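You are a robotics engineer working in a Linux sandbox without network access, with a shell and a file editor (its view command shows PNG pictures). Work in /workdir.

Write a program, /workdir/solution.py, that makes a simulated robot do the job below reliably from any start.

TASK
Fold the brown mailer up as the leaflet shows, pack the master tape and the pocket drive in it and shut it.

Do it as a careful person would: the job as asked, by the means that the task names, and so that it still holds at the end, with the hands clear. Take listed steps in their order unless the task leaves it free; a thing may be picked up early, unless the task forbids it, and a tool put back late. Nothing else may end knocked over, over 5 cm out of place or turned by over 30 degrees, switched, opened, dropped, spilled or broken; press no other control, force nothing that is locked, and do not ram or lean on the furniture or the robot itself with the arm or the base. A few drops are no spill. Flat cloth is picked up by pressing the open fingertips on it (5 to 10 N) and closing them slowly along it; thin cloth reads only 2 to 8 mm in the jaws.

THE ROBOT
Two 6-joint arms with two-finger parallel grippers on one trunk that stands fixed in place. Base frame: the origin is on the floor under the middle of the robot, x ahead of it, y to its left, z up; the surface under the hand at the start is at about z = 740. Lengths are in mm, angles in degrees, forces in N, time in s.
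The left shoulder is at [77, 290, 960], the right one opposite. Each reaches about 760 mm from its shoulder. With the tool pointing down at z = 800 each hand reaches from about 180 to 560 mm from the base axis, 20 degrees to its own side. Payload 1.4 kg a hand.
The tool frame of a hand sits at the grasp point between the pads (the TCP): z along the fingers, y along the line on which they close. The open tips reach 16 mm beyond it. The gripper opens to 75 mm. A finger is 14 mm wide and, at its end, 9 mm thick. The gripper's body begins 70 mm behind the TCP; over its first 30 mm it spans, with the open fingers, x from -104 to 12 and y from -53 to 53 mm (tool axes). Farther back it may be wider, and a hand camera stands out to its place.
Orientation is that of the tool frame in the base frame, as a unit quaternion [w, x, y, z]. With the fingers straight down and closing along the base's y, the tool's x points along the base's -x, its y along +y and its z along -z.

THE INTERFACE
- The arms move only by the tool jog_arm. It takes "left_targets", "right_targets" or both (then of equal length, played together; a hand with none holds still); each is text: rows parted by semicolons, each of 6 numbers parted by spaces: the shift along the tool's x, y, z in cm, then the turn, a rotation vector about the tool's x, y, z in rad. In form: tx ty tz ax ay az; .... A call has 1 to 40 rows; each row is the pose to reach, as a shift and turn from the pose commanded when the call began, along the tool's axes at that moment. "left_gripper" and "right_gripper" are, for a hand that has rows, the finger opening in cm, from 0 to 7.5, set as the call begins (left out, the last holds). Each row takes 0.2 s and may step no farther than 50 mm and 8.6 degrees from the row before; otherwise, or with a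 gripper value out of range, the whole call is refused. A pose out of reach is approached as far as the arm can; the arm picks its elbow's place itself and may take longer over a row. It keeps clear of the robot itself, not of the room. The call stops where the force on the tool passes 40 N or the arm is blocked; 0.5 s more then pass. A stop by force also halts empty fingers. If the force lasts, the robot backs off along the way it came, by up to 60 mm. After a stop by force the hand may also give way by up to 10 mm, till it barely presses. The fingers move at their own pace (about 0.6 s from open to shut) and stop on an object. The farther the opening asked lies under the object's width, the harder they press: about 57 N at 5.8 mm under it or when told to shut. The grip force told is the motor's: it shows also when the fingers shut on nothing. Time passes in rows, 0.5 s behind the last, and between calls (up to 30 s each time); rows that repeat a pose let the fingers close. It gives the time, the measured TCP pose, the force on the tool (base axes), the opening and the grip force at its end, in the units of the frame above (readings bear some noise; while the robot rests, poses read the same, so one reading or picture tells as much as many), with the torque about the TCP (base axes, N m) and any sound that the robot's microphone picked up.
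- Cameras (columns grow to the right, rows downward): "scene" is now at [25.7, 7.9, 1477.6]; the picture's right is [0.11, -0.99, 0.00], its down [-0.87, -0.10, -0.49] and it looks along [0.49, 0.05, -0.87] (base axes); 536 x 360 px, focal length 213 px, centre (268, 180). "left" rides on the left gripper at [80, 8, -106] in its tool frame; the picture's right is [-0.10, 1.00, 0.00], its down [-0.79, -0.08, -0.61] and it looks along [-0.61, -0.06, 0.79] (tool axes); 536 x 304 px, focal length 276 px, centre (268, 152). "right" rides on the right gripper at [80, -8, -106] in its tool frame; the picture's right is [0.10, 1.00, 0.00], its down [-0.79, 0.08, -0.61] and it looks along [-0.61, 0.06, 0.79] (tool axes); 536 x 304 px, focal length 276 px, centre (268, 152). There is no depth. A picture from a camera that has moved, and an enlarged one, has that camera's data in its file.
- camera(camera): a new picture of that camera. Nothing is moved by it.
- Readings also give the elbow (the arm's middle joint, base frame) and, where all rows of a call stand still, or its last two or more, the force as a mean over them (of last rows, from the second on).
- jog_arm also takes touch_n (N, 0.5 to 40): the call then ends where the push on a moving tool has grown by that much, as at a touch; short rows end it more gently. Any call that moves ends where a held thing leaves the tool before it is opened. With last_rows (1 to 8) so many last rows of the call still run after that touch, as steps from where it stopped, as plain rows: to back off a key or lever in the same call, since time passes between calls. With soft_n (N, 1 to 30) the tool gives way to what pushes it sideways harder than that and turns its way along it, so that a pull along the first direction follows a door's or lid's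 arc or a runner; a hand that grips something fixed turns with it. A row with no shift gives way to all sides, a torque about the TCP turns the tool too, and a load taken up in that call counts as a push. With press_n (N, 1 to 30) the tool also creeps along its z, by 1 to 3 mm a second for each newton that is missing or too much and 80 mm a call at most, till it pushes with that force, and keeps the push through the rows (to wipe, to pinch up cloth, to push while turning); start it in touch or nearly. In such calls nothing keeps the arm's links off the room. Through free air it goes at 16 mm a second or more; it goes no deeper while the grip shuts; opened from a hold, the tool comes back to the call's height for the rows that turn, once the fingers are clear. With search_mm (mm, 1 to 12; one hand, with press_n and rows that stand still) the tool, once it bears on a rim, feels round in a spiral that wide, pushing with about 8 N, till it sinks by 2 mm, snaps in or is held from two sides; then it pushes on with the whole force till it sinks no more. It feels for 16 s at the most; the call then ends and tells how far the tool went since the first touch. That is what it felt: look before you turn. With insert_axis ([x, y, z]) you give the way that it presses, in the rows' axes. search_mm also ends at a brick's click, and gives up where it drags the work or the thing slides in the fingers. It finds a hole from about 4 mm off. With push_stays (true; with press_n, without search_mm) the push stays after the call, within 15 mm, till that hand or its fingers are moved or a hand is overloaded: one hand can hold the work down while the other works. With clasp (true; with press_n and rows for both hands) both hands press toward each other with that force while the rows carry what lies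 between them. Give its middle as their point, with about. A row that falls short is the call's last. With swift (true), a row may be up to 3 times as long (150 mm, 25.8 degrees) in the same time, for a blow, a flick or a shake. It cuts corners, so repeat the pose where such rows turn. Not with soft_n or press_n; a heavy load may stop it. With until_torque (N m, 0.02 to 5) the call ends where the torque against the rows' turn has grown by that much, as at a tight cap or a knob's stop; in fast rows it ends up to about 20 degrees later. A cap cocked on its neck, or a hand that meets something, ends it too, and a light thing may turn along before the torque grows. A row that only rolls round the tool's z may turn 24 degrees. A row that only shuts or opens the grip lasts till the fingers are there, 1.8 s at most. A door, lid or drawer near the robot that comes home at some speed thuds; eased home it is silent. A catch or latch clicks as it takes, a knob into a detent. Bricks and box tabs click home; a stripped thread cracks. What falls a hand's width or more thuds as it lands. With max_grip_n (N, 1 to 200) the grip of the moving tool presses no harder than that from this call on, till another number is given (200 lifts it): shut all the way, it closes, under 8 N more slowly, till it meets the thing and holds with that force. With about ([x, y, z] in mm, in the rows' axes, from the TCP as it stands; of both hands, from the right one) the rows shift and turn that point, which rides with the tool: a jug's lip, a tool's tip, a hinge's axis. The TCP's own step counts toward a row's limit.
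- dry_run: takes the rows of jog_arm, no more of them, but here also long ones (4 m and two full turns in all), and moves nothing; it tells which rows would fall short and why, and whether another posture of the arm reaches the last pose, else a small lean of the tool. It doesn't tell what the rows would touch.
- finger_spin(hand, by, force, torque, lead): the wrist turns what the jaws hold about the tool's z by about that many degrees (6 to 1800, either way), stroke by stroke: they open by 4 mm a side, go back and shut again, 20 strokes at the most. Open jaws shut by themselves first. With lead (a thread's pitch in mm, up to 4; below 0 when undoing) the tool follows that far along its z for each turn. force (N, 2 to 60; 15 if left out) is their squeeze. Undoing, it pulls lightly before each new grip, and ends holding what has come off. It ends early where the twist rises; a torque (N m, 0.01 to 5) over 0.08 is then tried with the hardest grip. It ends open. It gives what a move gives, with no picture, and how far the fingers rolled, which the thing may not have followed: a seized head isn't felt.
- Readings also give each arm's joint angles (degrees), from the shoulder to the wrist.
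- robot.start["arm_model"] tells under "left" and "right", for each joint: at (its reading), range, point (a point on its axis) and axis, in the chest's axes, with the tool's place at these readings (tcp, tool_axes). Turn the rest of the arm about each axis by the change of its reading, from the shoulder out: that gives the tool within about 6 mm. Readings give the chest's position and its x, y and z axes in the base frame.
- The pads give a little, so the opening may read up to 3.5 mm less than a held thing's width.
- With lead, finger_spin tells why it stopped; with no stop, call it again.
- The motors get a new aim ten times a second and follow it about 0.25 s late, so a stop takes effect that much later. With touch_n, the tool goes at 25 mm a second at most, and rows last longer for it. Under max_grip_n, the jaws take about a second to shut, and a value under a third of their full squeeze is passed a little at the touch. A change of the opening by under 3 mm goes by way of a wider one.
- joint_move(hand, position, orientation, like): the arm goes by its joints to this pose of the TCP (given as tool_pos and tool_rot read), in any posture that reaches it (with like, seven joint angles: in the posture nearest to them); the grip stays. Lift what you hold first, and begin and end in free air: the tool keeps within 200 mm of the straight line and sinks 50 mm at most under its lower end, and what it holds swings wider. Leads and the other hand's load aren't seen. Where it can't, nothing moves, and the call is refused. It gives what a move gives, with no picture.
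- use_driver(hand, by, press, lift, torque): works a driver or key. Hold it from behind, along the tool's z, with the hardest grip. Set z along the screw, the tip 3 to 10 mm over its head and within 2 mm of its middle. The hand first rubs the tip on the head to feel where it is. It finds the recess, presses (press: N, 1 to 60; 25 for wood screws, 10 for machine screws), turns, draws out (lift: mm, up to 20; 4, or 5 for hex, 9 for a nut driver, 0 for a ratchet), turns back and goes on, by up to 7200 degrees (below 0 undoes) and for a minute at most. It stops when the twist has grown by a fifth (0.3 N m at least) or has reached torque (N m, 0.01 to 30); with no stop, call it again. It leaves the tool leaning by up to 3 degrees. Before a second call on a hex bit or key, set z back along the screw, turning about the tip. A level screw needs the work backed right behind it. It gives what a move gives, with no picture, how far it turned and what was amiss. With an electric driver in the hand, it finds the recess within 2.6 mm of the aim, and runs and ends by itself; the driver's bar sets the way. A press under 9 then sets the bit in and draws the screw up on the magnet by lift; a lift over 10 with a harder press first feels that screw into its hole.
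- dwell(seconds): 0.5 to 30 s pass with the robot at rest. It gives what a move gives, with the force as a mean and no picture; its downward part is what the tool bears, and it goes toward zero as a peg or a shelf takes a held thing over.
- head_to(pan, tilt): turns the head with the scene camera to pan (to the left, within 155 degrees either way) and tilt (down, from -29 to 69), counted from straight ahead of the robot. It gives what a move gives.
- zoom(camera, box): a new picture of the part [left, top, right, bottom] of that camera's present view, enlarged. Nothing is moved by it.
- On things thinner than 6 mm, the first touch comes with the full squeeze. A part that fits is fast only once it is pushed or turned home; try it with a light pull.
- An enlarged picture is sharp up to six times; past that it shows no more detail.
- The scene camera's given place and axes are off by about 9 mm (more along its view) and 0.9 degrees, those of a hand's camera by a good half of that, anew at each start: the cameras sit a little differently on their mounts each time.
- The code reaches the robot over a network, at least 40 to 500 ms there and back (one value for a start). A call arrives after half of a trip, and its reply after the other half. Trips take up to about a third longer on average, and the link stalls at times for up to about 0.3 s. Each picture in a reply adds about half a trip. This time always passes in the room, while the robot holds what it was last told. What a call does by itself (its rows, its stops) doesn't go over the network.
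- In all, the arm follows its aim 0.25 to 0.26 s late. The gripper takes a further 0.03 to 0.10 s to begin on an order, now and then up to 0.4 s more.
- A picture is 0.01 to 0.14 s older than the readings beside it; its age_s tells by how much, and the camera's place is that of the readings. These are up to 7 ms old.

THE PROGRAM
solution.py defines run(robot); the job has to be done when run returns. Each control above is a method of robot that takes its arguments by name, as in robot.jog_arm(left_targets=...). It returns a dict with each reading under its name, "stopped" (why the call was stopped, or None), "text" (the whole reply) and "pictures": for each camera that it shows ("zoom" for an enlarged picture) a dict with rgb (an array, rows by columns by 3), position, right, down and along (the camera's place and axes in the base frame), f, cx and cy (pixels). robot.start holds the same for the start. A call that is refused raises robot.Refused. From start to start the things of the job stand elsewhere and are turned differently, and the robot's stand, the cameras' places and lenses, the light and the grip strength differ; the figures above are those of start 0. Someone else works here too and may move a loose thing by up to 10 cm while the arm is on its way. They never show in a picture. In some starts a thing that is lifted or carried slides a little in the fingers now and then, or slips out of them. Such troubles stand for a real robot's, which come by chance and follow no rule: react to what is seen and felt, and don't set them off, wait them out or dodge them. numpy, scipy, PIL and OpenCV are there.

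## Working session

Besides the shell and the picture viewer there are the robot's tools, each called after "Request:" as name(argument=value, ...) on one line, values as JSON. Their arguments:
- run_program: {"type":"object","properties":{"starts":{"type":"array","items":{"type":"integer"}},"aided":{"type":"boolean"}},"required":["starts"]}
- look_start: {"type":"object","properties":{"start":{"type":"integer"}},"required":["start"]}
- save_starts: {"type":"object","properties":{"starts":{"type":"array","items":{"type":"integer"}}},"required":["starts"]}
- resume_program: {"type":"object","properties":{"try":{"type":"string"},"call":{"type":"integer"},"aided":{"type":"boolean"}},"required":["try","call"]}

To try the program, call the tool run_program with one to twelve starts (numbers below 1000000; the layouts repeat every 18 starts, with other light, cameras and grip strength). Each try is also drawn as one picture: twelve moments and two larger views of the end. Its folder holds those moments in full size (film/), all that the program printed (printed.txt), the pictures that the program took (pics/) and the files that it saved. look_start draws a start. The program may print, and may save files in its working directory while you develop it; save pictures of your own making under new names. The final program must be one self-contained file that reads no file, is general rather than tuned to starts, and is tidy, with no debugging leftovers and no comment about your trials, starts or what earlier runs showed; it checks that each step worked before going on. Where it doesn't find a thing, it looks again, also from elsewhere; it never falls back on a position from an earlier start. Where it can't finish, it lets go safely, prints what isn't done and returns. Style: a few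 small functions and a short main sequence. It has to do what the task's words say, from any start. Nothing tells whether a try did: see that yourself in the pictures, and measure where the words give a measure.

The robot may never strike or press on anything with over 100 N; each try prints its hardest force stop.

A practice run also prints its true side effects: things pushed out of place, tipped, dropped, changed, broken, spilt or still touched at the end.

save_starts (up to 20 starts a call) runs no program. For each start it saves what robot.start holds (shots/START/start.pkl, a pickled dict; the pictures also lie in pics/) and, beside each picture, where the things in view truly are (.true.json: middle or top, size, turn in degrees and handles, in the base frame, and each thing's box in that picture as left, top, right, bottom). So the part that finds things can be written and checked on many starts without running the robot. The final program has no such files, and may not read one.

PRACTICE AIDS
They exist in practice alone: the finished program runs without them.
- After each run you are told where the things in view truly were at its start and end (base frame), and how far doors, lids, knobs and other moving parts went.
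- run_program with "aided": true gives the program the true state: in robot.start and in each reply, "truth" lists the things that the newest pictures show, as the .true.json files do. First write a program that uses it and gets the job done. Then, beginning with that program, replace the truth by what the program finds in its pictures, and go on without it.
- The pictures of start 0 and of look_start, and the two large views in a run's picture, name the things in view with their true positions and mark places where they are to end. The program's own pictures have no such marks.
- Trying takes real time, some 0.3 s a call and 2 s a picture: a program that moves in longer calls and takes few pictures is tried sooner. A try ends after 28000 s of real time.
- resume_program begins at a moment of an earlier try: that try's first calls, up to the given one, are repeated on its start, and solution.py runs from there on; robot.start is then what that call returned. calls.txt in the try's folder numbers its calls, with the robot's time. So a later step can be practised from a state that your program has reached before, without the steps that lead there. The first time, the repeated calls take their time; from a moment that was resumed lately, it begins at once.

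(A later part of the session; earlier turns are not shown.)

```bash
cd /workdir && cat src/c_see.py src/d_table.py
```

```text
class Picture:
    """A camera's picture and the camera's place as it is told."""

    def __init__(self, data):
        self.rgb = np.float32(data['rgb'])
        axes = np.array([data['right'], data['down'], data['along']], float).T
        self.camera = Frame(data['position'], Rotation.from_matrix(axes).as_matrix())
        self.f, self.centre = data['f'], vec(data['cx'], data['cy']) - .5
        self.free = np.ones(self.rgb.shape[:2], np.float32)  # 0 where the robot is in the way
        self.slopes = {}
        self.brown = np.log((self.rgb[..., 0] + 10) / (self.rgb[..., 2] + 10))  # low on the table, highest on upright card
        self.light = np.log(self.rgb.mean(axis=2) + 10)

    def project(self, points):
        """The pixels of points that are given in the camera's frame."""
        return self.centre + self.f * points[..., :2] / np.maximum(points[..., 2:], 10)

    def seen(self, frames):
        return [self.camera.inverse() @ frame for frame in frames]

    def block(self, hulls):
        """Marks what lies behind these parts of the robot as hidden."""
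        for points in map(self.camera.inverse(), hulls):
            if points[:, 2].min() > 15:
                cv2.fillConvexPoly(self.free, cv2.convexHull(np.int32(self.project(points))), 0)

    def on_plane(self, pixels, height):
        """Where the rays through these pixels meet a level plane."""
        rays = np.insert((pixels - self.centre) / self.f, 2, 1, axis=-1) @ self.camera.R.T
        return self.camera.p + rays * (height - self.camera.p[2]) / rays[..., 2:]

    def contrast(self, pixels, normals, blur):
        """How strongly the card's brown, or else its brightness, falls off at the pixels, along the normals."""
        if blur not in self.slopes:
            smooth = cv2.GaussianBlur(np.dstack([self.brown, .3 * self.light]), (0, 0), blur)
            self.slopes[blur] = [cv2.Sobel(smooth, -1, *order) * self.free[..., None] * blur / 3.2 for order in ((1, 0), (0, 1))]
        dx, dy = (sample(slope, pixels) for slope in self.slopes[blur])
        across, along = -dx * normals[..., :1] - dy * normals[..., 1:], dx * normals[..., 1:] - dy * normals[..., :1]
        return np.tanh(np.maximum(across - .7 * np.abs(along), 0).max(axis=-1) / .25)


def sample(image, pixels):
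    flat = np.float32(pixels).reshape(len(pixels), -1, 2)
    return cv2.remap(image, flat, None, cv2.INTER_LINEAR).reshape(pixels.shape[:-1] + image.shape[2:])


def nudge(values):
    """The frame for a shift in mm and a turn in degrees."""
    return Frame(values[:3], turn(np.radians(values[3:6])))


class Edges:
    """The points on the mailer's edges that a camera should see. The frames take the panels into the camera's frame."""

    def __init__(self, picture, frames):
        self.picture = picture
        eyes = np.array([frame.inverse().p for frame in frames])[EDGE_PANEL] - EDGE_POINT
        face, rim = 1.5 * np.sign(eyes[:, 2:]) * Z, CUT & ((eyes * EDGE_NORMAL).sum(axis=1) > 0)
        self.panel, self.point = EDGE_PANEL, EDGE_POINT + np.where(rim[:, None], -face, face)
        points = self.place(frames)
        pixels = picture.project(points)
        along, out = (picture.project(self.place(frames, step)) - pixels for step in (np.cross(EDGE_NORMAL, Z), EDGE_NORMAL))
        self.normal = along[:, ::-1] * (1, -1) / (np.linalg.norm(along, axis=1)[:, None] + 1e-9)
        self.normal *= np.sign((self.normal * out).sum(axis=1))[:, None]
        axes = np.array([picture.camera.R @ frame.R[:, 2] for frame in frames])
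        own, other = axes[EDGE_PANEL], axes[EDGE_BEYOND]
        outline = (other * (points @ picture.camera.R.T)).sum(axis=1) * face[:, 2] > 0
        crease = ((own * other).sum(axis=1) < .8) & (outline | (np.abs(own[:, 2]) < np.abs(other[:, 2]) - .3))
        self.keep((CUT | crease) & (points[:, 2] > 40) & (sample(picture.free, pixels) > .5) & ~hidden(points, np.zeros(3), frames)
                  & (np.linalg.norm(along, axis=1) * points[:, 2] > .35 * picture.f))

    def keep(self, chosen):
        self.panel, self.point, self.normal = self.panel[chosen], self.point[chosen], self.normal[chosen]

    def place(self, frames, step=0):
        R, p = np.array([f.R for f in frames]), np.array([f.p for f in frames])
        return np.einsum('nij,nj->ni', R[self.panel], self.point + step) + p[self.panel]

    def pixels(self, frames):
        return self.picture.project(self.place(frames))

    def score(self, frames, shifts, blur):
        """For each point and each shift of it in the picture, how well it lies on an edge."""
        return self.picture.contrast(self.pixels(frames)[:, None] + shifts, self.normal[:, None], blur)

    def match(self, frames, reach):
        """Looks for the edges in the picture, across their run."""
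        steps = np.linspace(-reach, reach, 49)
        score = self.score(frames, steps[:, None] * self.normal[:, None], max(.8, reach / 8))
        best = (score * (1 - .4 * (steps / reach) ** 2)).argmax(axis=1)
        self.found = self.pixels(frames) + steps[best, None] * self.normal
        self.weight = score[np.arange(len(best)), best] * (np.abs(steps[best]) < reach)

    def misses(self, frames):
        return ((self.pixels(frames) - self.found) * self.normal).sum(axis=1) * self.weight


def adjust(misses, values, spread, tolerance, trust=None):
    """Robust least squares, where each value is thought to lie within its spread of zero."""
    for _ in range(5):
        miss = misses(values)
        J = np.array([(misses(values + step) - miss) / .01 for step in np.eye(len(values)) * .01]).T
        weight = .3 / (1 + (miss / tolerance) ** 2) ** 2 / (trust or tolerance) ** 2
        values = values - np.linalg.solve(J.T * weight @ J + np.diag(spread ** -2.), J.T * weight @ miss + values / spread ** 2)
    return values


def fit(picture, frames_for, values, spread, reaches):
    """Changes the values till the model lies on the picture's edges. Gives them, and the edges."""
    for reach in reaches:
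        edges = Edges(picture, frames_for(values))
        if len(edges.panel) < 20:
            raise Failed('the mailer is out of sight')
        edges.match(frames_for(values), reach)
        values = adjust(lambda v: edges.misses(frames_for(v)), values, spread, reach / 3)
    return values, edges


def aim_camera(picture, frames, reach=44):
    """The turn of the camera, in degrees, that roughly lays the model on the picture."""
    shifts = np.mgrid[-reach:reach + 1:2, -reach:reach + 1:2].reshape(2, -1).T
    best = (-1, None)
    for roll in range(-6, 7, 2):
        rolled = [Frame(R=turn(Z, roll)) @ frame for frame in frames]
        score = Edges(picture, rolled).score(rolled, shifts, 3).sum(axis=0)
        u, v = np.degrees(shifts[score.argmax()] / picture.f) * .85
        best = max(best, (score.max(), (-v, u, roll)))
    return best[1]


def find_blank(picture, table):
    """The frame of the flat blank, from a search of the whole table."""
    grid = np.mgrid[50:800:4, -450:550:4].transpose(1, 2, 0)
    pixels = picture.project(picture.camera.inverse()(np.insert(grid, 2, table + 3, axis=2)))
    smooth = cv2.GaussianBlur(sample(picture.brown, pixels), (0, 0), 1.2)
    free = cv2.erode(sample(picture.free, pixels), np.ones((5, 5)))
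    slope = np.array([cv2.Sobel(smooth, -1, *order) * free for order in ((0, 1), (1, 0))])
    slope /= np.linalg.norm(slope, axis=0) + .2
    best = (-np.inf,)
    for yaw in range(0, 360, 3):
        kernel = np.zeros((2, 141, 141), np.float32)
        rows, columns, _ = np.int32(EDGE_POINT[CUT] @ turn(Z, yaw).T / 4 + 70.5).T
        for axis in (0, 1):
            np.add.at(kernel[axis], (rows, columns), -EDGE_NORMAL[CUT] @ turn(Z, yaw)[axis])
        score = sum(cv2.filter2D(slope[axis], -1, kernel[axis], borderType=cv2.BORDER_CONSTANT) for axis in (0, 1))
        best = max(best, (score.max(), *grid.reshape(-1, 2)[score.argmax()], yaw))
    return Frame((*best[1:3], table), turn(Z, best[3]))


def find_fingertips(pictures, guesses):
    """The pixels of the fingertips: the top of what is dark in all the pictures, near each guess."""
    bright = np.max([p.rgb.sum(axis=2) / np.median(p.rgb.sum(axis=2)) for p in pictures], axis=0)
    tips = []
    for u, v in np.int32(guesses) - 28:
        window = cv2.resize(bright[v:v + 56, u:u + 56], None, fx=4, fy=4)
        rows, columns = np.nonzero(window < np.percentile(window, (3, 70)).mean())
        tips.append((u + (columns[rows <= rows.min() + 6].mean() + .5) / 4 - .5, v + rows.min() / 4 - .5))
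    return np.array(tips)


ITEMS = {'master tape': vec(80, 58, 17), 'pocket drive': vec(88, 46, 16)}
LOOKS = {'master tape': ((165, 45, 35), (0, -8), (39, 20)), 'pocket drive': ((52, 80, 130), (10, 0), (26, 12))}
GREY, CREAM = (100, 93, 82), (195, 168, 140)  # the table and the labels; LOOKS gives each body's colour and its label's middle and half size
CELL = 5  # of the table's map
SQUARE = vec(1, 1, 1, -1, -1, -1, -1, 1).reshape(4, 2)


def shades(rgb):
    """How far colours are redder than any brown, like the tape, and bluer than grey, like the drive, and how bright they are."""
    red, green, blue = np.log(np.float32(rgb) + 10).transpose(2, 0, 1)
    return np.dstack([np.maximum(red - 2 * green + blue - .05, 0), np.maximum(blue - red, 0), green * .7])


def from_above(picture, image, middle, reach, step):
    """A view of a level square from above: its points, and the image at them."""
    points = middle + np.insert(np.mgrid[-reach:reach + 1:step, -reach:reach + 1:step], 2, 0, axis=0).T
    return points, sample(image, picture.project(picture.camera.inverse()(points)))


def item_pattern(name, yaw, foot, labelled):
    """An item as it looks from above, a pixel to the mm. Its lower face shows beside its top, shifted by foot."""
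    colour, middle, half = LOOKS[name]
    image, R = np.full((116, 116, 3), GREY, np.uint8), turn(Z, yaw)[:2, :2].T
    top = SQUARE * (ITEMS[name][:2] / 2 - 1) @ R + 57.5
    cv2.fillConvexPoly(image, cv2.convexHull(np.int32(np.r_[top, top + foot] * 16)), colour, shift=4)
    if labelled:
        cv2.fillConvexPoly(image, np.int32(((SQUARE * half + middle) @ R + 57.5) * 16), CREAM, shift=4)
    return image


def match_item(picture, name, middle, reach, step, yaws, labelled):
    """How well an item's top fits at the best place within reach of a point, that place and its yaw."""
    size, eye = 116 // step, picture.camera.p - middle
    image = np.dstack([cv2.GaussianBlur(picture.rgb, (0, 0), .4 * step * picture.f / np.linalg.norm(eye)), picture.free])
    points, view = from_above(picture, image, middle, reach + 58, step)
    view, seen = shades(view[..., :3]), view[..., 3] > .5
    view[~seen] = np.median(view[seen], axis=0) if seen.any() else 0
    disc = np.float32(np.hypot(*np.mgrid[:size, :size] - (size - 1) / 2) < size / 2)[..., None]

    def total(image, kernel):
        return cv2.matchTemplate(image, kernel, cv2.TM_CCORR)
    variance = total((view ** 2).sum(axis=2), disc) - sum(total(view[..., i], disc) ** 2 for i in range(3)) / disc.sum()
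    coloured = np.clip(total(np.float32(view[..., list(ITEMS).index(name)] > .1), disc) * step ** 2 / 400, .2, 1)
    best = (-1,)
    for yaw in yaws:
        pattern = shades(cv2.resize(item_pattern(name, yaw, eye[:2] / eye[2] * ITEMS[name][2], labelled), (size, size), interpolation=cv2.INTER_AREA))
        pattern = (pattern - (pattern * disc).sum(axis=(0, 1)) / disc.sum()) * disc
        power = (pattern ** 2).sum()
        score = coloured * total(view, pattern) / np.sqrt(power * np.maximum(variance, power / 4))
        row, column = np.unravel_index(score.argmax(), score.shape)
        best = max(best, (score.max(), *points[row, column] + vec(1, 1, 0) * (size - 1) * step / 2, yaw))
    return best[0], vec(*best[1:4]), best[4]


def find_item(picture, name, near, reach):
    """How well an item fits within reach of a point under it, whichever face is up, and the frame under its middle."""
    best = (-1, None)
    for labelled, trust in (True, 1), (False, .8):
        if best[0] < .6:
            _, top, yaw = match_item(picture, name, near + ITEMS[name] * Z, reach, 4, range(0, 360, 10), labelled)
            score, top, yaw = match_item(picture, name, top, 6, 1, yaw + np.arange(-12, 13, 1.5), labelled)
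            if trust * score > best[0]:
                best = trust * score, Frame(top - ITEMS[name] * Z, turn(Z, yaw))
    return best


def depth(mask):
    """How far each cell of a map lies inside a region; below zero outside it."""
    inside, outside = (cv2.distanceTransform(np.uint8(cells), cv2.DIST_L2, 5) for cells in (mask, ~mask))
    return CELL * (inside - outside)


class Table:
    """A map of the table. It is the even grey surface round the flat blank."""

    def __init__(self, picture, blank):
        layers = np.dstack([picture.brown, picture.light, picture.free])
        self.points, view = from_above(picture, layers, vec(450, 0, blank.p[2]), 700, CELL)
        brown, light = (cv2.GaussianBlur(view[..., i], (0, 0), 1) for i in (0, 1))
        seen, from_card = depth(view[..., 2] > .5) > 15, -depth(panel_at(blank.inverse()(self.points)) >= 0)
        even = seen & (np.hypot(*np.gradient(light)) < .04) & (from_card > 10)
        rim = even & (from_card < 50)
        even &= brown < np.median(brown[rim]) + .2
        patches = cv2.connectedComponents(cv2.morphologyEx(np.uint8(even), cv2.MORPH_OPEN, np.ones((3, 3))))[1]
        bare = np.isin(patches, patches[rim & (patches > 0) & (np.abs(light - np.median(light[rim])) < .3)])
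        top = cv2.fillConvexPoly(np.zeros(bare.shape, np.uint8), cv2.convexHull(cv2.findNonZero(np.uint8(bare | (from_card < 0)))), 1) > 0
        self.edge = depth(top) + CELL
        self.taken = (depth(~top | seen & ~bare & (from_card > 25)) > CELL) & (np.linalg.norm(self.points[..., :2], axis=2) > 480)

    def forget(self, point, radius):
        self.taken &= np.linalg.norm((self.points - point)[..., :2], axis=2) > radius

    def read(self, layer, points):
        return sample(layer, (points - self.points[0, 0])[..., :2] / CELL)

    def inside(self, points):
        """How far points lie inside the table's edges."""
        return self.read(self.edge, points)

    def clear(self, points):
        """How far points lie from the walls and from what stands at the back of the table."""
        return self.read(-depth(self.taken), points)

    def crop(self, picture):
        """Marks all but the table as hidden in a picture. The table may go on under the robot's shoulders."""
        points = picture.on_plane(np.indices(picture.free.shape[::-1]).T, self.points[0, 0, 2] + 10)
        picture.free *= self.inside(np.maximum(points, (250, -np.inf, 0))) > -12
```

```bash
cd /workdir && cat src/m_job.py src/n_step.py src/o_place.py
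```

```text
SHOULDER_PLATE = vec(20, 0, 850) + CUBE * (160, 400, 3)
HEAD_POSES = (0, 62), (0, 60), (8, 56), (-8, 66)


class Job:
    """The robot, and what it knows of the mailer."""

    def __init__(self, robot):
        self.robot = robot
        self.hands = Hands(robot)
        self.box = Frame((380, 0, 740), turn(Z, -90))
        self.angle = dict.fromkeys(list(PANELS)[1:], 0.)
        self.items = {}  # the frame under the middle of each item
        self.table = None
        self.gripping = set()  # the hands that grip the mailer
        self.scene = None  # the latest whole picture of the scene camera
        self.scene_mount = Frame()  # from where that camera is told to sit to where it does
        self.views = {side: [] for side in NAME}  # the hands' views of the flat blank

    def go(self, side, *way, **options):
        return self.hands.move({side: way}, self.box, **options)

    def both(self, ways, **options):
        return self.hands.move(ways, self.box, **options)

    def now(self, side):
        return self.box.inverse() @ self.hands.arm[side].true_pose()

    def scene_picture(self, around=None):
        """A picture of the whole scene, or one enlarged to show these points."""
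        if around is None:
            picture = self.scene = Picture(self.hands.note(self.robot.camera(camera='scene'))['pictures']['scene'])
        else:
            pixels, size = self.scene.project(self.scene.camera.inverse()(around)), vec(536, 360)
            half = size * np.clip(((pixels.max(axis=0) - pixels.min(axis=0)) / size).max(), 1 / 6, 1) / 2
            middle = np.clip((pixels.max(axis=0) + pixels.min(axis=0)) / 2, half, size - half)
            reply = self.robot.zoom(camera='scene', box=np.r_[middle - half, middle + half].tolist())
            picture = Picture(self.hands.note(reply)['pictures']['zoom'])
        picture.camera = picture.camera @ self.scene_mount
        picture.block([SHOULDER_PLATE, *self.hands.arm[1].parts(), *self.hands.arm[-1].parts()])
        return picture

    def hand_picture(self, side):
        arm = self.hands.arm[side]
        picture = Picture(self.hands.note(self.robot.camera(camera=arm.name))['pictures'][arm.name])
        picture.camera = arm.true_pose() @ arm.pose.inverse() @ picture.camera @ arm.mount
        picture.block(arm.fingers() + self.hands.arm[-side].parts())
        return picture

    def panels(self, box=None, angle=None):
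        return [(box or self.box) @ frame for frame in panel_frames(angle or self.angle).values()]

    def close_up(self, margin=25, changes=({},)):
        """An enlarged picture of the mailer, wide enough for it with each of these changes of its angles."""
        points = np.concatenate([self.box(corners({**self.angle, **change})) for change in changes])
        return self.scene_picture((points[:, None] + CUBE * (margin, margin, 0)).reshape(-1, 3))


def shifted(box, values):
    """The mailer's frame after a slide and a turn on the table."""
    return box @ Frame((values[0], values[1], 0), turn(Z, values[2]))


def look_for_blank(job):
    """Finds the flat blank anywhere on the table, and gives the close-up of it."""
    job.box = find_blank(job.scene_picture(), job.box.p[2])
    picture = job.close_up()
    values, edges = fit(picture, lambda v: picture.seen(job.panels(shifted(job.box, v))), np.zeros(3), vec(20, 20, 5), (14, 8, 4, 2))
    job.box = shifted(job.box, values)
    if (edges.weight > .25).mean() < .4:
        raise Failed('the flat mailer is not to be seen')
    return picture


VIEWS = [((40, -20, 130), 15, 0, 0), ((20, 0, 80), 35, 0, 0), ((40, -20, 90), 25, 0, 75), ((70, -60, 90), 0, 25, 30), ((90, -70, 80), 0, -12, -15)]


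def view_blank(job, side):
    """Notes where a hand's camera truly is, by its picture of the flat blank."""
    arm, picture = job.hands.arm[side], job.hand_picture(side)
    frames = picture.seen(job.panels())
    try:
        values = vec(0, 0, 0, *aim_camera(picture, frames))
        values, edges = fit(picture, lambda v: [nudge(v) @ f for f in frames], values, vec(15, 15, 15, 5, 5, 5), (20, 14, 10, 6, 3, 2))
    except Failed:
        return
    told = arm.true_pose().inverse() @ picture.camera @ arm.mount.inverse()
    found = (edges.weight > .25)
    say('view', side, len(found), found.mean().round(2), values)
    if found.sum() > 70 and found.mean() > .55:
        job.views[side].append((picture, arm.q - FLEX * arm.trail(), told, job.box.inverse() @ picture.camera @ nudge(values).inverse()))


def calibrate(job):
    """Finds the errors of both arms' joints and of all three cameras' mounts from the views of the blank."""
    apex = vec(4.7, 39.9, 0) * [(1, 1, 1), (1, -1, 1)]
    tips = {}
    for side, views in job.views.items():
        if len(views) < 3:
            raise Failed('the %s hand does not see the mailer' % NAME[side])
        picture, _, told, _ = views[0]
        tips[side] = find_fingertips([view[0] for view in views], picture.project(told.inverse()(apex)))

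    def misses(values):
        box, rows = shifted(Frame(values[3] * Z) @ job.box, values), []
        for side, own in zip(NAME, values[4:].reshape(2, -1)):
            offset, mount, shift = np.split(own, (6, 12))
            for picture, q, told, seen in job.views[side]:
                hand_by_eye = box @ seen @ (told @ nudge(mount)).inverse()
                gap = (Frame(shift) @ job.hands.arm[side].links(q + np.radians(offset))[0]).inverse() @ hand_by_eye
                rows += [gap.p, 3 * np.degrees(rotvec(gap.R))]
            rows += list(2 * (picture.project((told @ nudge(mount)).inverse()(apex)) - tips[side]))
        return np.concatenate(rows)

    values, spread = np.zeros(34), np.r_[15, 15, 1.5, 2, [.6, .5, .6, 3, 2, 2, 4, 4, 6, .35, .35, .35, 12, 12, 5] * 2]
    for tolerance in (30, 8, 3):
        values = adjust(misses, values, spread, tolerance, .6)
    say('calibrated', values, 'rms', np.sqrt(np.mean(misses(values) ** 2)).round(2))
    for side, own in zip(NAME, values[4:].reshape(2, -1)):
        arm = job.hands.arm[side]
        arm.offset, arm.mount, arm.shift = np.radians(own[:6]), nudge(own[6:12]), own[12:]
        arm.aim = arm.true_pose()
    return shifted(Frame(values[3] * Z) @ job.box, values)


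def learn_errors(job):
    """Shows the flat blank to both hands' cameras, and sets the arms and the scene camera right by it."""
    before = job.box
    stand = Frame(np.clip(job.box(MIDDLE), (320, -60, 0), (400, 110, 2000)), turn(Z, -90))
    job.views = {side: [] for side in NAME}
    for side in NAME:
        for point, *stance in VIEWS:
            job.hands.move({side: [at(vec(*point) * (side, 1, 1), hand(side, *stance))] * 3}, stand, speed=200, grip=75)
            view_blank(job, side)
        make_way(job, side)
    make_way(job, *NAME, high=True)
    picture = look_for_blank(job)
    if before.gap(job.box)[0] > 3:
        raise Failed('the flat mailer does not lie still')
    frames, true_box = picture.seen(job.panels()), calibrate(job)
    edges = Edges(picture, frames)
    edges.match(frames, 2)
    job.box = true_box
    frames = picture.seen(job.panels())
    values = np.zeros(6)
    for tolerance in (30, 5, 1):
        values = adjust(lambda v: edges.misses([nudge(v) @ f for f in frames]), values, vec(7, 7, 10, .7, .7, .7), tolerance)
    job.scene_mount = job.scene_mount @ nudge(values).inverse()
    say('scene', values)


def round_lid(job, side, goal):
    """The way to a pose: over the top, if the lid stands in between."""
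    now = job.now(side)
    between = job.angle['back wall'] > 30 and min(now.p[1], goal.p[1]) < 0 and max(now.p[1], goal.p[1]) > 90 and min(now.p[2], goal.p[2]) < 240
    return [at((*pose.p[:2], 245), pose.R) for pose in (now, goal) if between] + [at(goal.p, goal.R)]


def make_way(job, *sides, high=False):
    """Takes hands out of the scene camera's sight of the mailer, or high up, of the whole table."""
    stand = job.box.inverse() @ Frame((380, 0, job.box.p[2]), turn(Z, -90))
    goals = {side: Frame((side * 275, -30, 330), hand(side, 0, 50, 15)) if high else Frame((side * 270, -70, 190), hand(side, 20, 0, 30)) for side in sides}
    job.both({side: round_lid(job, side, stand @ goal) for side, goal in goals.items()}, speed=220)
    job.hands.recover()


def survey(job):
    """Finds the blank, learns the errors of the arms and cameras, and maps the table."""
    for pan, tilt in HEAD_POSES:
        job.hands.note(job.robot.head_to(pan=pan, tilt=tilt))
        try:
            make_way(job, *NAME, high=True)
            look_for_blank(job)
            make_way(job, *NAME)
            learn_errors(job)
            job.table = Table(job.scene_picture(), job.box)
            return
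        except Failed as failure:
            report(job, 'FAILED %s' % failure)
            trouble = failure
    raise trouble


def family(names):
    """The numbers of these panels and of all that hang on them."""
    names = set(names)
    for name, panel in PANELS.items():
        if panel[0] in names:
            names.add(name)
    return [i for i, name in enumerate(PANELS) if name in names]


def search_place(job, picture, unsure, reach):
    """Slides and turns the model on the table till the panels whose angles are known lie on the picture."""
    slides = np.mgrid[-reach:reach + 1:4, -reach:reach + 1:4].reshape(2, -1).T
    best = (-1,)
    for yaw in np.arange(-(reach // 8), reach // 8 + 1) * 3:
        frames = [picture.seen(job.panels(shifted(job.box, (*slide, yaw)))) for slide in ((0, 0), (1, 0), (0, 1))]
        edges = Edges(picture, frames[0])
        edges.keep(~np.isin(edges.panel, family(unsure)))
        drift = np.stack([edges.pixels(f) - edges.pixels(frames[0]) for f in frames[1:]], axis=1)
        score = edges.score(frames[0], slides @ drift, 2.5).sum(axis=0)
        best = max(best, (score.max(), *slides[score.argmax()], yaw))
    job.box = shifted(job.box, best[1:])


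def search_angle(job, picture, name, angles, unsure):
    """Tries the angles for one crease and keeps the one that suits the picture best."""
    names = name, name.replace('wall top', 'inner wall')  # the creases on both sides of a wall's narrow top bend together

    def merit(angle):
        frames = picture.seen(job.panels(angle={**job.angle, **dict.fromkeys(names, angle)}))
        edges = Edges(picture, frames)
        edges.keep(~np.isin(edges.panel, family(unsure)))
        return (edges.score(frames, np.linspace(-2, 2, 3)[:, None] * edges.normal[:, None], 1.2).max(axis=1) - .5).sum()
    job.angle.update(dict.fromkeys(names, max(angles, key=merit)))


def look(job, unsure=None):
    """Measures the mailer's place and all its angles. Unsure gives a range for those that may have changed much."""
    unsure, known, results = unsure or {}, (job.box, job.angle), []
    for reach in 24, 112:
        picture = job.close_up(reach + 20, [{name: ends[i] for name, ends in unsure.items()} for i in (0, 1)])
        job.angle = dict(job.angle)
        try:
            results.append((measure(job, picture, unsure, reach), job.box, job.angle))
            job.fit = results[-1][0]; looked(job, picture)
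        finally:
            job.box, job.angle = known
        if results[-1][0] > .7:
            break
    share, box, angle = max(results, key=lambda result: result[0])
    if share < .55:
        raise Failed('the mailer is not to be made out')
    job.box, job.angle = box, angle


def look_well(job, unsure=None):
    """Looks at the mailer; if need be again, with the hands high up and the head turned."""
    for pan, tilt in HEAD_POSES[1:]:
        with suppress(Failed):
            return look(job, unsure)
        make_way(job, *NAME, high=True)
        job.hands.note(job.robot.head_to(pan=pan, tilt=tilt))
        job.scene_picture()
    look(job, unsure)


def measure(job, picture, unsure, reach):
    """Fits the model to a picture, and gives the share of its edges that are found."""
    search_place(job, picture, unsure, reach)
    for i, (name, (low, high)) in enumerate(unsure.items()):
        search_angle(job, picture, name, np.arange(low, high + 1, 2 if name == 'back wall' else 4), list(unsure)[i + 1:])
    names, start = list(job.angle), vec(*job.angle.values())

    def frames_for(values):
        return picture.seen(job.panels(shifted(job.box, values), dict(zip(names, start + values[3:]))))
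    spread = np.r_[4, 4, 2, np.where(np.abs(start) > 3, 5., 1.5)]
    values, edges = fit(picture, frames_for, np.zeros(len(spread)), spread, (8, 5, 3))
    job.box, job.angle = shifted(job.box, values), dict(zip(names, start + values[3:]))
    return (edges.weight > .25).mean()


def hold(job, side, point, R, push=(0, 0, -18)):
    """Presses shut fingertips on the card."""
    point = vec(*point, 5)
    job.go(side, at(point + 85 * Z, R), at(point + 14 * Z, R), speed=220, grip=0)
    job.go(side, at(point - 4 * Z, R), speed=60)
    job.go(side, at(job.now(side).p, R, push))


def grip_panel(job, side, name, point, R, force, angle=91):
    """Grips a panel that stands about upright, sets its wall to an angle and presses the mailer on the table by it."""
    upright = Frame(point, R)
    now = panel_frames(job.angle)[name] @ panel_frames({'front wall': angle, 'back wall': angle})[name].inverse() @ upright
    rolled = R @ turn(rotvec(R.T @ now.R) * (.3, 1, 1))  # the arm can't follow the whole slant of the lid
    job.go(side, *round_lid(job, side, Frame(now(-95 * Z), rolled)), speed=220, grip=56)
    job.go(side, at(now.p, rolled), speed=100)
    job.gripping.add(side)
    if not 1 < job.hands.grip(side, 0) < 8:
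        raise Failed('the fingers missed the ' + name)
    job.go(side, at(upright.p + (job.now(side).p - now.p) * (1, 0, 1), R, -force * Z / 2), speed=50)
    job.go(side, at(job.now(side).p, R, -force * Z))
    job.angle[name.replace('lid', 'back wall')] = angle - 1


def grip_front(job, side, x=48, out=30, force=16):
    grip_panel(job, side, 'front wall', (side * x, -51, 35), hand(side, out, -1, 90), force)


def lift_off(job, *sides, height=110):
    """Takes the load off the hands, lets go and draws them back along the fingers."""
    for side in job.gripping & set(sides):
        job.go(side, at(job.now(side).p, job.now(side).R))
        job.hands.grip(side, 45)
        job.gripping.remove(side)
        job.go(side, at(job.now(side)(-70 * Z), job.now(side).R), speed=150)
    now = {side: job.now(side) for side in sides}
    job.both({side: [at(pose.p, pose.R), at(pose(-max(0, height - pose.p[2]) * Z), pose.R)] for side, pose in now.items()}, speed=200)


def withdraw(job):
    """Lets go and takes both hands clear, even if a move is stopped on the way."""
    for _ in range(3):
        with suppress(Failed):
            lift_off(job, *NAME)
            return make_way(job, *NAME)
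    raise Failed('the hands are caught')


def attempt(job, what, step, done, unsure=None, tries=5):
    """Repeats a step till a new picture shows that it has worked. Unsure names the angles that it changes, with their ranges."""
    for _ in range(tries):
        if done():
            return
        try:
            step(job)
        except Failed as trouble:
            report(job, 'FAILED %s' % trouble, '', 1, -1)
        withdraw(job)
        look_well(job, unsure)
    if not done():
        raise Failed('could not ' + what)


MIDDLE = vec(0, 45, 0)  # the flat blank lies within 230 mm of this point
SLIDING = .42  # friction of card on the table
WORKING_ROOM = {1: (355, 205, 0), 0: (0, 0, 0), -1: (-295, 125, 0)}  # how far a hand that works from the side stands out


def placed(job, point, where, yaw):
    """The mailer's frame with this point of it at this place."""
    R = turn(Z, yaw)
    return Frame(vec(*where, job.box.p[2]) - R @ (point * vec(1, 1, 0)), R)


def best_place(job, point, where, yaws, landings, outline=corners({}), nearer=90):
    """The mailer's frame with a point of it near a place: its outline clear of other things at each yaw,
    and at the last with room on the table to land a finger at some spots."""
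    places = np.insert(np.mgrid[-nearer:91:5, -90:91:5].reshape(2, -1).T + where, 2, 0, axis=1)[:, None]
    clear = job.table.clear(places + np.concatenate([(outline - point) @ turn(Z, yaw).T for yaw in yaws]))
    inside = job.table.inside(places + (np.array(landings) - point) @ turn(Z, yaws[-1]).T)
    lack = np.maximum(15 - clear.min(axis=1), 0) + np.maximum(22 - inside.min(axis=1), 0)
    return placed(job, point, places[np.argmin(np.linalg.norm(places[:, 0, :2] - where, axis=1) + 5 * lack), 0, :2], yaws[-1])


def blank_place(job):
    """Where the front wall's edge is handy for the right hand and the lid's wing for the left, and neither is too near the trunk."""
    places = [best_place(job, MIDDLE, (400, 40), [yaw], [(26, -124, 0), (-92, 211, 0)]) for yaw in (-47, -41, -35)]
    return next((place for place in places if place.p[0] > 340), places[-1])


def tray_place(job, side=0):
    """Where the mailer stands once its walls are up, with room for a hand to work on one side."""
    outline = np.vstack([corners({'front wall': 90, 'back wall': 66}), WORKING_ROOM[side]])
    return best_place(job, np.zeros(3), (386, 25), [-90], [(side * 224, -27, 0)], outline, nearer=5)


def lies_at(job, goal, point=(0, 0, 0), turned=4):
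    return np.linalg.norm(job.box(point) - goal(point)) < 11.5 and abs(wrap(job.box.yaw - goal.yaw)) < turned


def slide(job, sides, goal, force, extra=1.):
    """Takes the mailer to the goal with hands that press on it or grip it."""
    grasps, start, twist = {side: job.now(side) for side in sides}, job.box, wrap(goal.yaw - job.box.yaw)
    pivot = np.mean([grasp.p for grasp in grasps.values()], axis=0)
    poses = [placed(job, pivot, (start(pivot) + share * (goal(pivot) - start(pivot)))[:2], start.yaw + share * twist)
             for share in np.linspace(0, extra, 9)]
    ways = {}
    for side, grasp in grasps.items():
        path = [pose @ grasp for pose in poses]
        heading = np.gradient([step.p for step in path], axis=0)
        heading /= np.linalg.norm(heading, axis=1)[:, None] + .3
        ways[side] = [(path[0], -force * Z)] + [(step, force * (SLIDING * h - Z)) for step, h in zip(path, heading)]
    job.hands.move(ways, speed=90)
    job.box = goal


def press_spots(start, goal):
    """For each hand, a spot well inside the blank, far out on its own side and clear of the trunk, and how the hand stands there."""
    inside = cv2.erode(np.uint8(LABELS >= 0), np.ones((57, 57)))[::20, ::20]
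    spots, pose = np.insert(np.argwhere(inside)[:, ::-1] * 10. - GRID, 2, 0, axis=1), start.toward(goal, .5)
    ahead, left, _ = (pose(spots) - (370, pose(MIDDLE)[1], 0)).T
    cost = .8 * np.maximum(np.abs(ahead) - 15, 0) + 3 * np.maximum(305 - np.minimum(start(spots), goal(spots))[:, 0], 0)
    return {side: (spots[np.argmin(np.abs(left + side * 125) + cost)], turn(Z, -90 - pose.yaw) @ hand(side, out=28, roll=72)) for side in NAME}


def drag(job):
    """Presses the fingertips of both hands on the flat blank, and slides and turns it toward its place."""
    goal = blank_place(job)
    twist = wrap(goal.yaw - job.box.yaw)
    if abs(twist) > 48:
        goal = best_place(job, MIDDLE, (400, 40), job.box.yaw + np.sign(twist) * np.arange(0, 45, 11), [MIDDLE])
    spots = press_spots(job.box, goal).items()
    job.both({side: [at(spot + 80 * Z, R), at(spot + 35 * Z, R)] for side, (spot, R) in spots}, speed=220, grip=0)
    job.both({side: [at(spot + 2 * Z, R)] for side, (spot, R) in spots}, speed=50)
    slide(job, NAME, goal, 6, 1.1)
    report(job, 'dragged', '', 1, -1)


def place_blank(job):
    attempt(job, 'turn the flat mailer', drag, lambda: lies_at(job, blank_place(job), MIDDLE, 6), tries=9)


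def place_tray(job, side=0):
    """Moves the mailer by its front wall."""
    def carry(job):
        grip_front(job, -1, 28, 9, 0)
        slide(job, [-1], goal, 0)
        report(job, 'carried', '', -1)
    goal = tray_place(job, side)
    attempt(job, 'set the mailer straight', carry, lambda: lies_at(job, goal), {'back wall': (56, 100)})
```

```bash
cd /workdir && cat src/o_things.py src/x_dev.py
```

```text
HAND_VIEWS = [at((260, -90, 190), hand(1, 0, -25)), at((315, 10, 190), hand(1, 0, 0, 90)), at((240, 30, 190), hand(1, 0, 0, 90))]


def item_views(job):
    """Pictures of the table: first the scene camera's, then the right hand's from several places."""
    make_way(job, 1, high=True)
    yield job.scene_picture(vec(450, -130, job.box.p[2]) + CUBE * (260, 380, 0))
    for view in HAND_VIEWS:
        job.hands.move({1: [view]}, Frame((380, 0, job.box.p[2]), turn(Z, -90)), speed=220, grip=0)
        yield job.hand_picture(1)


def see_items(job, names):
    """Finds items anywhere on the table."""
    best = dict.fromkeys(names, (0, None))
    for picture in item_views(job):
        job.table.crop(picture)
        for name in names:
            if best[name][0] < .55:
                best[name] = max(best[name], find_item(picture, name, vec(450, -130, job.box.p[2]), 380), key=lambda found: found[0])
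                saw(job, picture, name, *best[name])
        if min(score for score, _ in best.values()) >= .55:
            break
    make_way(job, 1)
    for name, (score, item) in best.items():
        if score < .3:
            raise Failed('the %s is not to be seen' % name)
        job.items[name] = item
        job.table.forget(item.p, 85)


def from_shoulder(job, points):
    return np.asarray(points)[..., :2] - job.hands.arm[1].points[0, :2]


def from_walls(job, points):
    """How far points of the table lie from all card that stands up."""
    card = corners(job.angle)
    return np.linalg.norm((job.box(card[card[:, 2] > 30]) - points[..., None, :])[..., :2], axis=-1).min(axis=-1, initial=1000)


def reaching(job, point):
    """How the right hand stands to press on a point: it leans toward its shoulder when far, away from it when near, and away from upright card."""
    x, y = from_shoulder(job, point)
    near = np.interp(np.hypot(x, y), [150, 290, 400, 650], [-25, 0, 0, 48])
    out = np.interp(from_walls(job, point), [110, 190], [28, -15])
    return turn(vec(y, -x, 0) / np.hypot(x, y), near) @ turn(Z, -90) @ hand(1, out, 0, 90)


def slide_item(job, name, goal):
    """Presses shut fingers on an item and slides it over the table."""
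    start = job.items[name](ITEMS[name] * Z)
    path = np.linspace(start, (*goal[:2], start[2]), 12)
    R, heading = reaching(job, start), (path[-1] - start) / (np.linalg.norm(path[-1] - start) + 1)
    job.hands.move({1: [at(start + 70 * Z - 30 * R[:, 2], R), at(start + 30 * Z, R)]}, speed=220, grip=0)
    job.hands.move({1: [at(start, R), at(start, R, -7 * Z), at(start, R, -7 * Z)]}, speed=50)
    if job.hands.arm[1].true_pose().p[2] < start[2] - 11:
        raise Failed('the fingers missed the ' + name)
    job.hands.move({1: [at(point, reaching(job, point), 7 * (SLIDING * heading - Z)) for point in path]}, speed=110)
    report(job, 'slid ' + name, '', 1)


def from_card(job, points):
    card = job.box(EDGE_POINT[CUT])[:, :2]
    return np.where(panel_at(job.box.inverse()(points)) < 0, np.linalg.norm(points[:, None, :2] - card, axis=2).min(axis=1), 0)


def room(job, points):
    """How far an item at these points would lie outside the space in which the blank is turned and folded."""
    across, along, _ = tray_place(job, 1).inverse()(points).T
    turning = np.linalg.norm((points - blank_place(job)(MIDDLE))[:, :2], axis=1) - 275
    return np.min([turning, np.maximum(np.abs(along + 20) - 95, across - 365), from_card(job, points) - 65], axis=0)


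def free_spots(job, name, lack):
    """Spots to slide an item to, the best first: where nothing is lacking, well on the table, in easy reach and clear of the other item."""
    points, start = job.table.points[::2, ::2].reshape(-1, 3), job.items[name].p
    points = points[job.table.inside(points) > 40]
    reach = np.linalg.norm(from_shoulder(job, points), axis=1)
    cost = 20 * (np.maximum(lack(points), 0) + np.maximum(65 - job.table.inside(points), 0) + np.maximum(65 - job.table.clear(points), 0))
    cost += 2 * np.maximum(np.abs(reach - 335) - 90, 0) + .3 * np.linalg.norm(points - start, axis=1)
    for other in job.items.keys() - {name}:
        gaps = np.linalg.norm(np.linspace(start, points, 12) - job.items[other].p, axis=2)
        cost += 20 * np.maximum(125 - gaps[-1], 0) + 4 * np.maximum(95 - gaps.min(axis=0), 0)
    return points[cost.argsort()]


def clear_space(job):
    """Slides the items out of the way of the folding. The left hand holds the blank down if one lies on it."""
    def in_the_way():
        see_items(job, ITEMS)
        spare = {name: room(job, item.p[None])[0] for name, item in job.items.items()}
        return sorted((name for name in ITEMS if spare[name] < -12), key=spare.get)
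    for _ in range(7):
        names = in_the_way()
        if not names:
            return
        try:
            if from_card(job, job.items[names[-1]].p[None])[0] < 50:
                spot, R = press_spots(job.box, job.box)[-1]
                hold(job, -1, spot[:2], R, -12 * Z)
            slide_item(job, names[-1], free_spots(job, names[-1], lambda points: 10 - room(job, points))[0])
        except Failed as trouble:
            report(job, 'FAILED %s' % trouble, '', 1, -1)
        withdraw(job)
        look_well(job)
    raise Failed('could not slide the %s out of the way' % ' and the '.join(names))


def grasp_stance(job, item, margin=0):
    """How the right hand can stand to grip an item across its width, clear of the mailer and the room's walls, or None."""
    arm = job.hands.arm[1]
    if item.p[0] > 280 + margin and from_walls(job, item.p) > 135 + margin:
        for out in 0, -12, 12:
            for grasp in sorted((item, item @ Frame(R=turn(Z, 180))), key=lambda grasp: grasp.gap(job.box)[1]):
                q, miss = arm.solve(grasp @ Frame((15, 0, 60), hand(1, out, 0, 90)), arm.q)
                pose, joints, axes = arm.links(q)
                outermost = np.r_[pose([(-110, 55, -90), (-110, -55, -90), (100, 0, -128)]), joints[3] + np.outer((70, -70), axes[3])]
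                spare = np.degrees(np.minimum(q - arm.limits[0], arm.limits[1] - q)).min()
                if miss < 1 and spare > 6 + margin / 3 and job.table.clear(outermost).min() > 10 + margin:
                    return grasp, hand(1, out, 0, 90)
    return None


def handy_spot(job, name):
    """The spot to slide an item to so that the hand can grip it."""
    spots = free_spots(job, name, lambda points: np.maximum(155 - from_walls(job, points), np.linalg.norm(points - job.box((300, 0, 0)), axis=1) / 10))
    return next((spot for spot in spots[:240:3] if grasp_stance(job, Frame(spot, job.items[name].R), 18)), spots[0])


def holds(job, name):
    if abs(job.hands.arm[1].opening - ITEMS[name][1]) > 6:
        raise Failed('the %s is not in the fingers' % name)


def pick_up(job, name, grasp, R):
    """Checks an item's place with the hand's camera, and grips it. Gives the pose of the grip."""
    job.hands.move({1: [at((15, 0, 110), R), at((15, 0, 60), R)]}, grasp, speed=220, grip=75)
    picture = job.hand_picture(1)
    score, item = find_item(picture, name, grasp.p, 40)
    saw(job, picture, name, score, item)
    twist = wrap(2 * (item.yaw - grasp.yaw)) / 2
    if score < .5 or abs(twist) > 15:
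        raise Failed('the %s has been moved' % name)
    grasp = Frame(item.p, turn(Z, twist) @ grasp.R)
    job.hands.move({1: [at(32 * Z, R), at(-3 * Z, R), at(-3 * Z, R, -4 * Z)]}, grasp, speed=60)
    report(job, 'table', '', 1)
    height = job.now(1).p[2] + 7  # the fingertips have felt where the table is
    job.hands.move({1: [at(height * Z, R)]}, grasp)
    job.hands.grip(1, 0)
    report(job, 'gripped', '', 1)
    return grasp @ Frame(height * Z, R)


def lay_in(job, name, level):
    """Carries an item, as low as the wall allows, to the middle of the mailer and lays it down at this height."""
    R, pose = turn(X, 7) @ hand(1, 5, 0, 90), job.now(1)
    holds(job, name)
    way = [at((x, pose.p[1], 40), pose.R) for x in (pose.p[0], max(pose.p[0], 270))] + [at((270, -25, 42), R), at((175, -25, 45), R)]
    job.go(1, *way, at((165, -28, 92), R), at((0, -20, 90), R), at((0, -4, 75), R), speed=130)
    holds(job, name)
    job.go(1, at((0, 4, level + 11), R), speed=60)
    report(job, 'lowered', 'l fw', 1)
    job.hands.grip(1, ITEMS[name][1] + 6)
    job.go(1, at((0, -4, level + 70), R), at((0, -25, 120), R), speed=100)


def fetch(job, name, level):
    """Packs an item, or first slides it to where the hand can grip it."""
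    see_items(job, [name])
    stance = grasp_stance(job, job.items[name])
    if stance is None:
        return slide_item(job, name, handy_spot(job, name))
    picked = pick_up(job, name, *stance)
    try:
        lay_in(job, name, level)
    except Failed:
        job.hands.move({1: [at(100 * Z, picked.R), at(2 * Z, picked.R)]}, Frame(picked.p), speed=130)
        job.hands.grip(1, 75)
        raise


def is_packed(job, name, level):
    picture = job.close_up()
    score, item = find_item(picture, name, job.box(level * Z), 40)
    saw(job, picture, name, score, item)
    return score > .35 and (np.abs(job.box.inverse()(item.p)[:2]) < (40, 28)).all()


def pack(job):
    """Packs first the item that is the handier, and the other on top of it."""
    place_tray(job, 1)
    see_items(job, ITEMS)
    level = 3
    for name in sorted(ITEMS, key=lambda name: grasp_stance(job, job.items[name]) is None):
        attempt(job, 'pack the ' + name, lambda job: fetch(job, name, level), lambda: is_packed(job, name, level), tries=8)
        del job.items[name]
        level += ITEMS[name][2]


# ---- development helpers (truth based)
import pickle
np.set_printoptions(precision=1, suppress=True, linewidth=200)
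TRUTH, MARGIN, MARKS, CALLS = {}, {}, {}, [0]
def SIM(r): return type(r).__name__ == 'Sim'
import builtins
def print(*a): builtins.print(*a, file=LOG or None, flush=True)
LOG = None
VAR = 0
def say(*a): print(*a)
def ini(n): return ''.join(w[0] for w in n.split())
_note = Hands.note
def _dev_note(self, reply):
    CALLS[0] += 1
    for t in TRUTH.values(): t['old'] = 1
    for t in reply.get('truth') or []:
        TRUTH[t['name'].replace('brown mailer ', '')] = dict(t)
    self.last = reply if 'time_s' in reply else getattr(self, 'last', {})
    if reply.get('stopped'): print('STOPPED', reply['stopped'])
    if LOG and not reply.get('pictures'): open('replies.txt', 'a').write('#%d sent %s\n%s\n' % (CALLS[0], [a.sent(-TIP * Z).round() for a in self.arm.values()], reply['text']))
    for line in reply['text'].split('\n'):
        if not line.startswith(('time_s', 'left_', 'right_', 'chest', 'head pan', 'stops so', 'stopped', 'picture', 'left joints allow', 'right joints allow')) and line.strip() and not reply.get('pictures'): print('  TEXT#%d' % CALLS[0], line[:330])
    return _note(self, reply)
Hands.note = _dev_note
def _dev_check(self, arm, q, miss):
    m = np.degrees(np.minimum(q - arm.limits[0], arm.limits[1] - q))
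    if miss > 1 and miss >= MARGIN.get(arm.name, (0,))[0]: MARGIN[arm.name] = (round(miss), np.degrees(q).round().astype(int).tolist())
    if miss > 25: raise Failed('a pose is out of reach of the %s hand' % arm.name)
Hands.check = _dev_check
_loaded = Arm.loaded
def _dev_loaded(self, pose, push, q):
    out = _loaded(self, pose, push, q); t = np.degrees(self.forward(out[1])[1][:3].T @ push / 1000 / STIFFNESS)
    if np.abs(t).max() > 13.5: MARGIN['trail ' + self.name] = max(MARGIN.get('trail ' + self.name, 0), round(float(np.abs(t).max()), 1))
    return out
Arm.loaded = _dev_loaded
def tru(k):
    for n, t in TRUTH.items():
        if ini(n) == k and 'now' in t: return ('%.1f%s' if k.endswith('wt') else '%.0f%s') % (t['now'], '?' if 'old' in t else '')
    return '-'
def report(job, tag, names='', *sides):
    m = TRUTH.get('brown mailer'); r = job.robot
    s = '%-9s #%d t=%.0f ' % (tag, CALLS[0], job.hands.last.get('time_s', 0))
    if m: s += 'box %s %.0f/%s%s ' % (np.round(m['centre']).astype(int), m['yaw'], m['tilt'], '?' if 'old' in m else '')
    s += ' '.join('%s=%s' % (k, tru(k)) for k in names.split())
    for side in sides:
        a = job.hands.arm[side]; s += ' %s %s F %s op %.1f' % (a.name[0].upper(), job.now(side).p, job.box.R.T @ a.force(), a.opening)
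        if tag.startswith(('rock', 'stroke')): s += ' g %s lean %.1f' % (job.hands.last.get(a.name + '_grasp_force'), np.degrees(np.arcsin(job.now(side).R[2, 1])))
    if MARGIN: s += ' LIMIT %s' % MARGIN; MARGIN.clear()
    if SIM(r):
        if getattr(r, 'guard', (99,))[0] < 25: s += ' GUARD %.0f %s' % r.guard
        r.guard = (99, '')
        if r.hits: s += ' HITS ' + ', '.join('%s|%s %.0f' % (*k, v) for k, v in r.hits.items()); r.hits = {}
        if getattr(r, 'near', 0): s += ' NEAR ' + ' '.join('%s|%s' % k + ('' if k[0][2:] == 'f' else ':%.0f' % v) for k, v in sorted(r.near.items())); r.near = {}
        if getattr(r, 'showc', 0): s += ' C ' + ', '.join('%s|%s %.1f' % (*k, v) for k, v in r.contacts().items())
        if getattr(r, 'auto', 0): r.snap(tag)
    if not (SIM(r) and getattr(r, 'quiet', 0)): print(s)
def looked(job, picture=None):
    m = TRUTH.get('brown mailer')
    s = 'look      #%d fit %.2f box %s %.1f' % (CALLS[0], job.fit, job.box.p, job.box.yaw)
    if m and 'old' not in m: job.off = vec(*(job.box.p[:2] - m['centre'][:2]), job.box.p[2] - 740)
    if m: s += ' err %s %.1f tilt %s' % (job.box.p[:2] - m['centre'][:2], wrap(job.box.yaw - m['yaw']), m['tilt'])
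    if not (SIM(job.robot) and getattr(job.robot, 'quiet', 0)): print(s, ' '.join('%s=%.0f(%s)' % (ini(n), a, tru(ini(n))) for n, a in job.angle.items() if abs(a) > 4))
    if picture is not None:
        frames = picture.seen(job.panels()); im = np.uint8(picture.rgb[..., ::-1] * (.8 + .2 * picture.free[..., None]))
        for u, v in Edges(picture, frames).pixels(frames): im[int(round(v)) % 360, int(round(u)) % 536] = (0, 255, 0)
        cv2.imwrite('look%03d.png' % CALLS[0], im)
        pickle.dump((picture.rgb.astype(np.uint8), picture.free.astype(np.uint8), picture.camera.p, picture.camera.R, picture.f, picture.centre, job.box.p, job.box.R, job.angle, {k: dict(v) for k, v in TRUTH.items()}), open('look%03d.pkl' % CALLS[0], 'wb'))
_hinit = Hands.__init__
def _dev_init(self, robot):
    robot.start.setdefault('arm_model', MODEL)
    robot.start.setdefault('chest position', [0, 0, 960]); robot.start.setdefault('chest axes', np.eye(3))
    global LOG
    if not SIM(robot): LOG = open('log.txt', 'w')
    _hinit(self, robot); self.last = robot.start
Hands.__init__ = _dev_init
def shot(job, point=(0, 0, 30), rad=150):
    if not SIM(job.robot): job.scene_picture(job.box(vec(*point) + CUBE * (rad, rad, 0)))
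def hshot(job, side):
    if not SIM(job.robot): keep(job, job.hand_picture(side), 'hand')
def _pack(v): return ('F', v.p.tolist(), v.R.tolist()) if isinstance(v, Frame) else ('A', v.tolist()) if isinstance(v, np.ndarray) else ('D', {k: _pack(x) for k, x in v.items()}) if isinstance(v, dict) else ('V', float(v) if isinstance(v, np.floating) else v)
def _unpack(v): return Frame(*v[1:]) if v[0] == 'F' else np.array(v[1]) if v[0] == 'A' else {k: _unpack(x) for k, x in v[1].items()} if v[0] == 'D' else v[1]
def state(job):
    return _pack(dict(calls=CALLS[0], job={k: v for k, v in vars(job).items() if k not in ('robot', 'hands', 'scene', 'views', 'gripping', 'table')},
                      scene=job.scene and dict(camera=job.scene.camera, f=job.scene.f, centre=job.scene.centre),
                      arms={s: {k: getattr(a, k) for k in ('sent', 'aim', 'push', 'offset', 'shift', 'mount')} for s, a in job.hands.arm.items()}))
def mark(job, name):
    if SIM(job.robot): pickle.dump((job.robot.save(), state(job)), open(f'/workdir/loc/{name}.pkl', 'wb')); return
    MARKS[name] = state(job); pickle.dump(MARKS, open('marks.pkl', 'wb')); print('MARK', name, CALLS[0])
def resumed(robot, st):
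    job = Job(robot); st = _unpack(st); vars(job).update(st['job']); CALLS[0] = st['calls']
    for s, d in st['arms'].items(): vars(job.hands.arm[s]).update(d)
    if st['scene']: job.scene = Picture.__new__(Picture); vars(job.scene).update(st['scene'])
    return job
def saw(job, picture, name, score, item):
    t = TRUTH.get(name); s = 'saw       #%d %s %.2f %s %.0f' % (CALLS[0], name, score, item.p, item.yaw)
    if t: s += ' err %s %.0f tilt %s%s' % (item.p[:2] - t['centre'][:2], wrap(2 * (item.yaw - t['yaw'])) / 2, t['tilt'], '?' if 'old' in t else '')
    print(s); keep(job, picture, 'item')
def keep(job, picture, tag):
    if not SIM(job.robot): pickle.dump((picture.rgb.astype(np.uint8), picture.free.astype(np.uint8), picture.camera.p, picture.camera.R, picture.f, picture.centre, job.box.p, job.box.R, job.angle, {k: dict(v) for k, v in TRUTH.items()}), open('%s%03d.pkl' % (tag, CALLS[0]), 'wb'))
def start_up(robot):
    if STATE: return resumed(robot, STATE)
    if SIM(robot): return resume(robot, os.environ['M']) if 'M' in os.environ else fresh(robot)
    job = Job(robot)
    survey(job)
    look(job); keep(job, job.scene, 'scene')
    pickle.dump(vars(job.table), open('table.pkl', 'wb'))
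    return job
def run(robot):
    job = None
    try: job = start_up(robot); main(job); print('DONE')
    except (Failed, robot.Refused) as e:
        print('GAVE UP', type(e).__name__, e)
        if job: withdraw(job)
```

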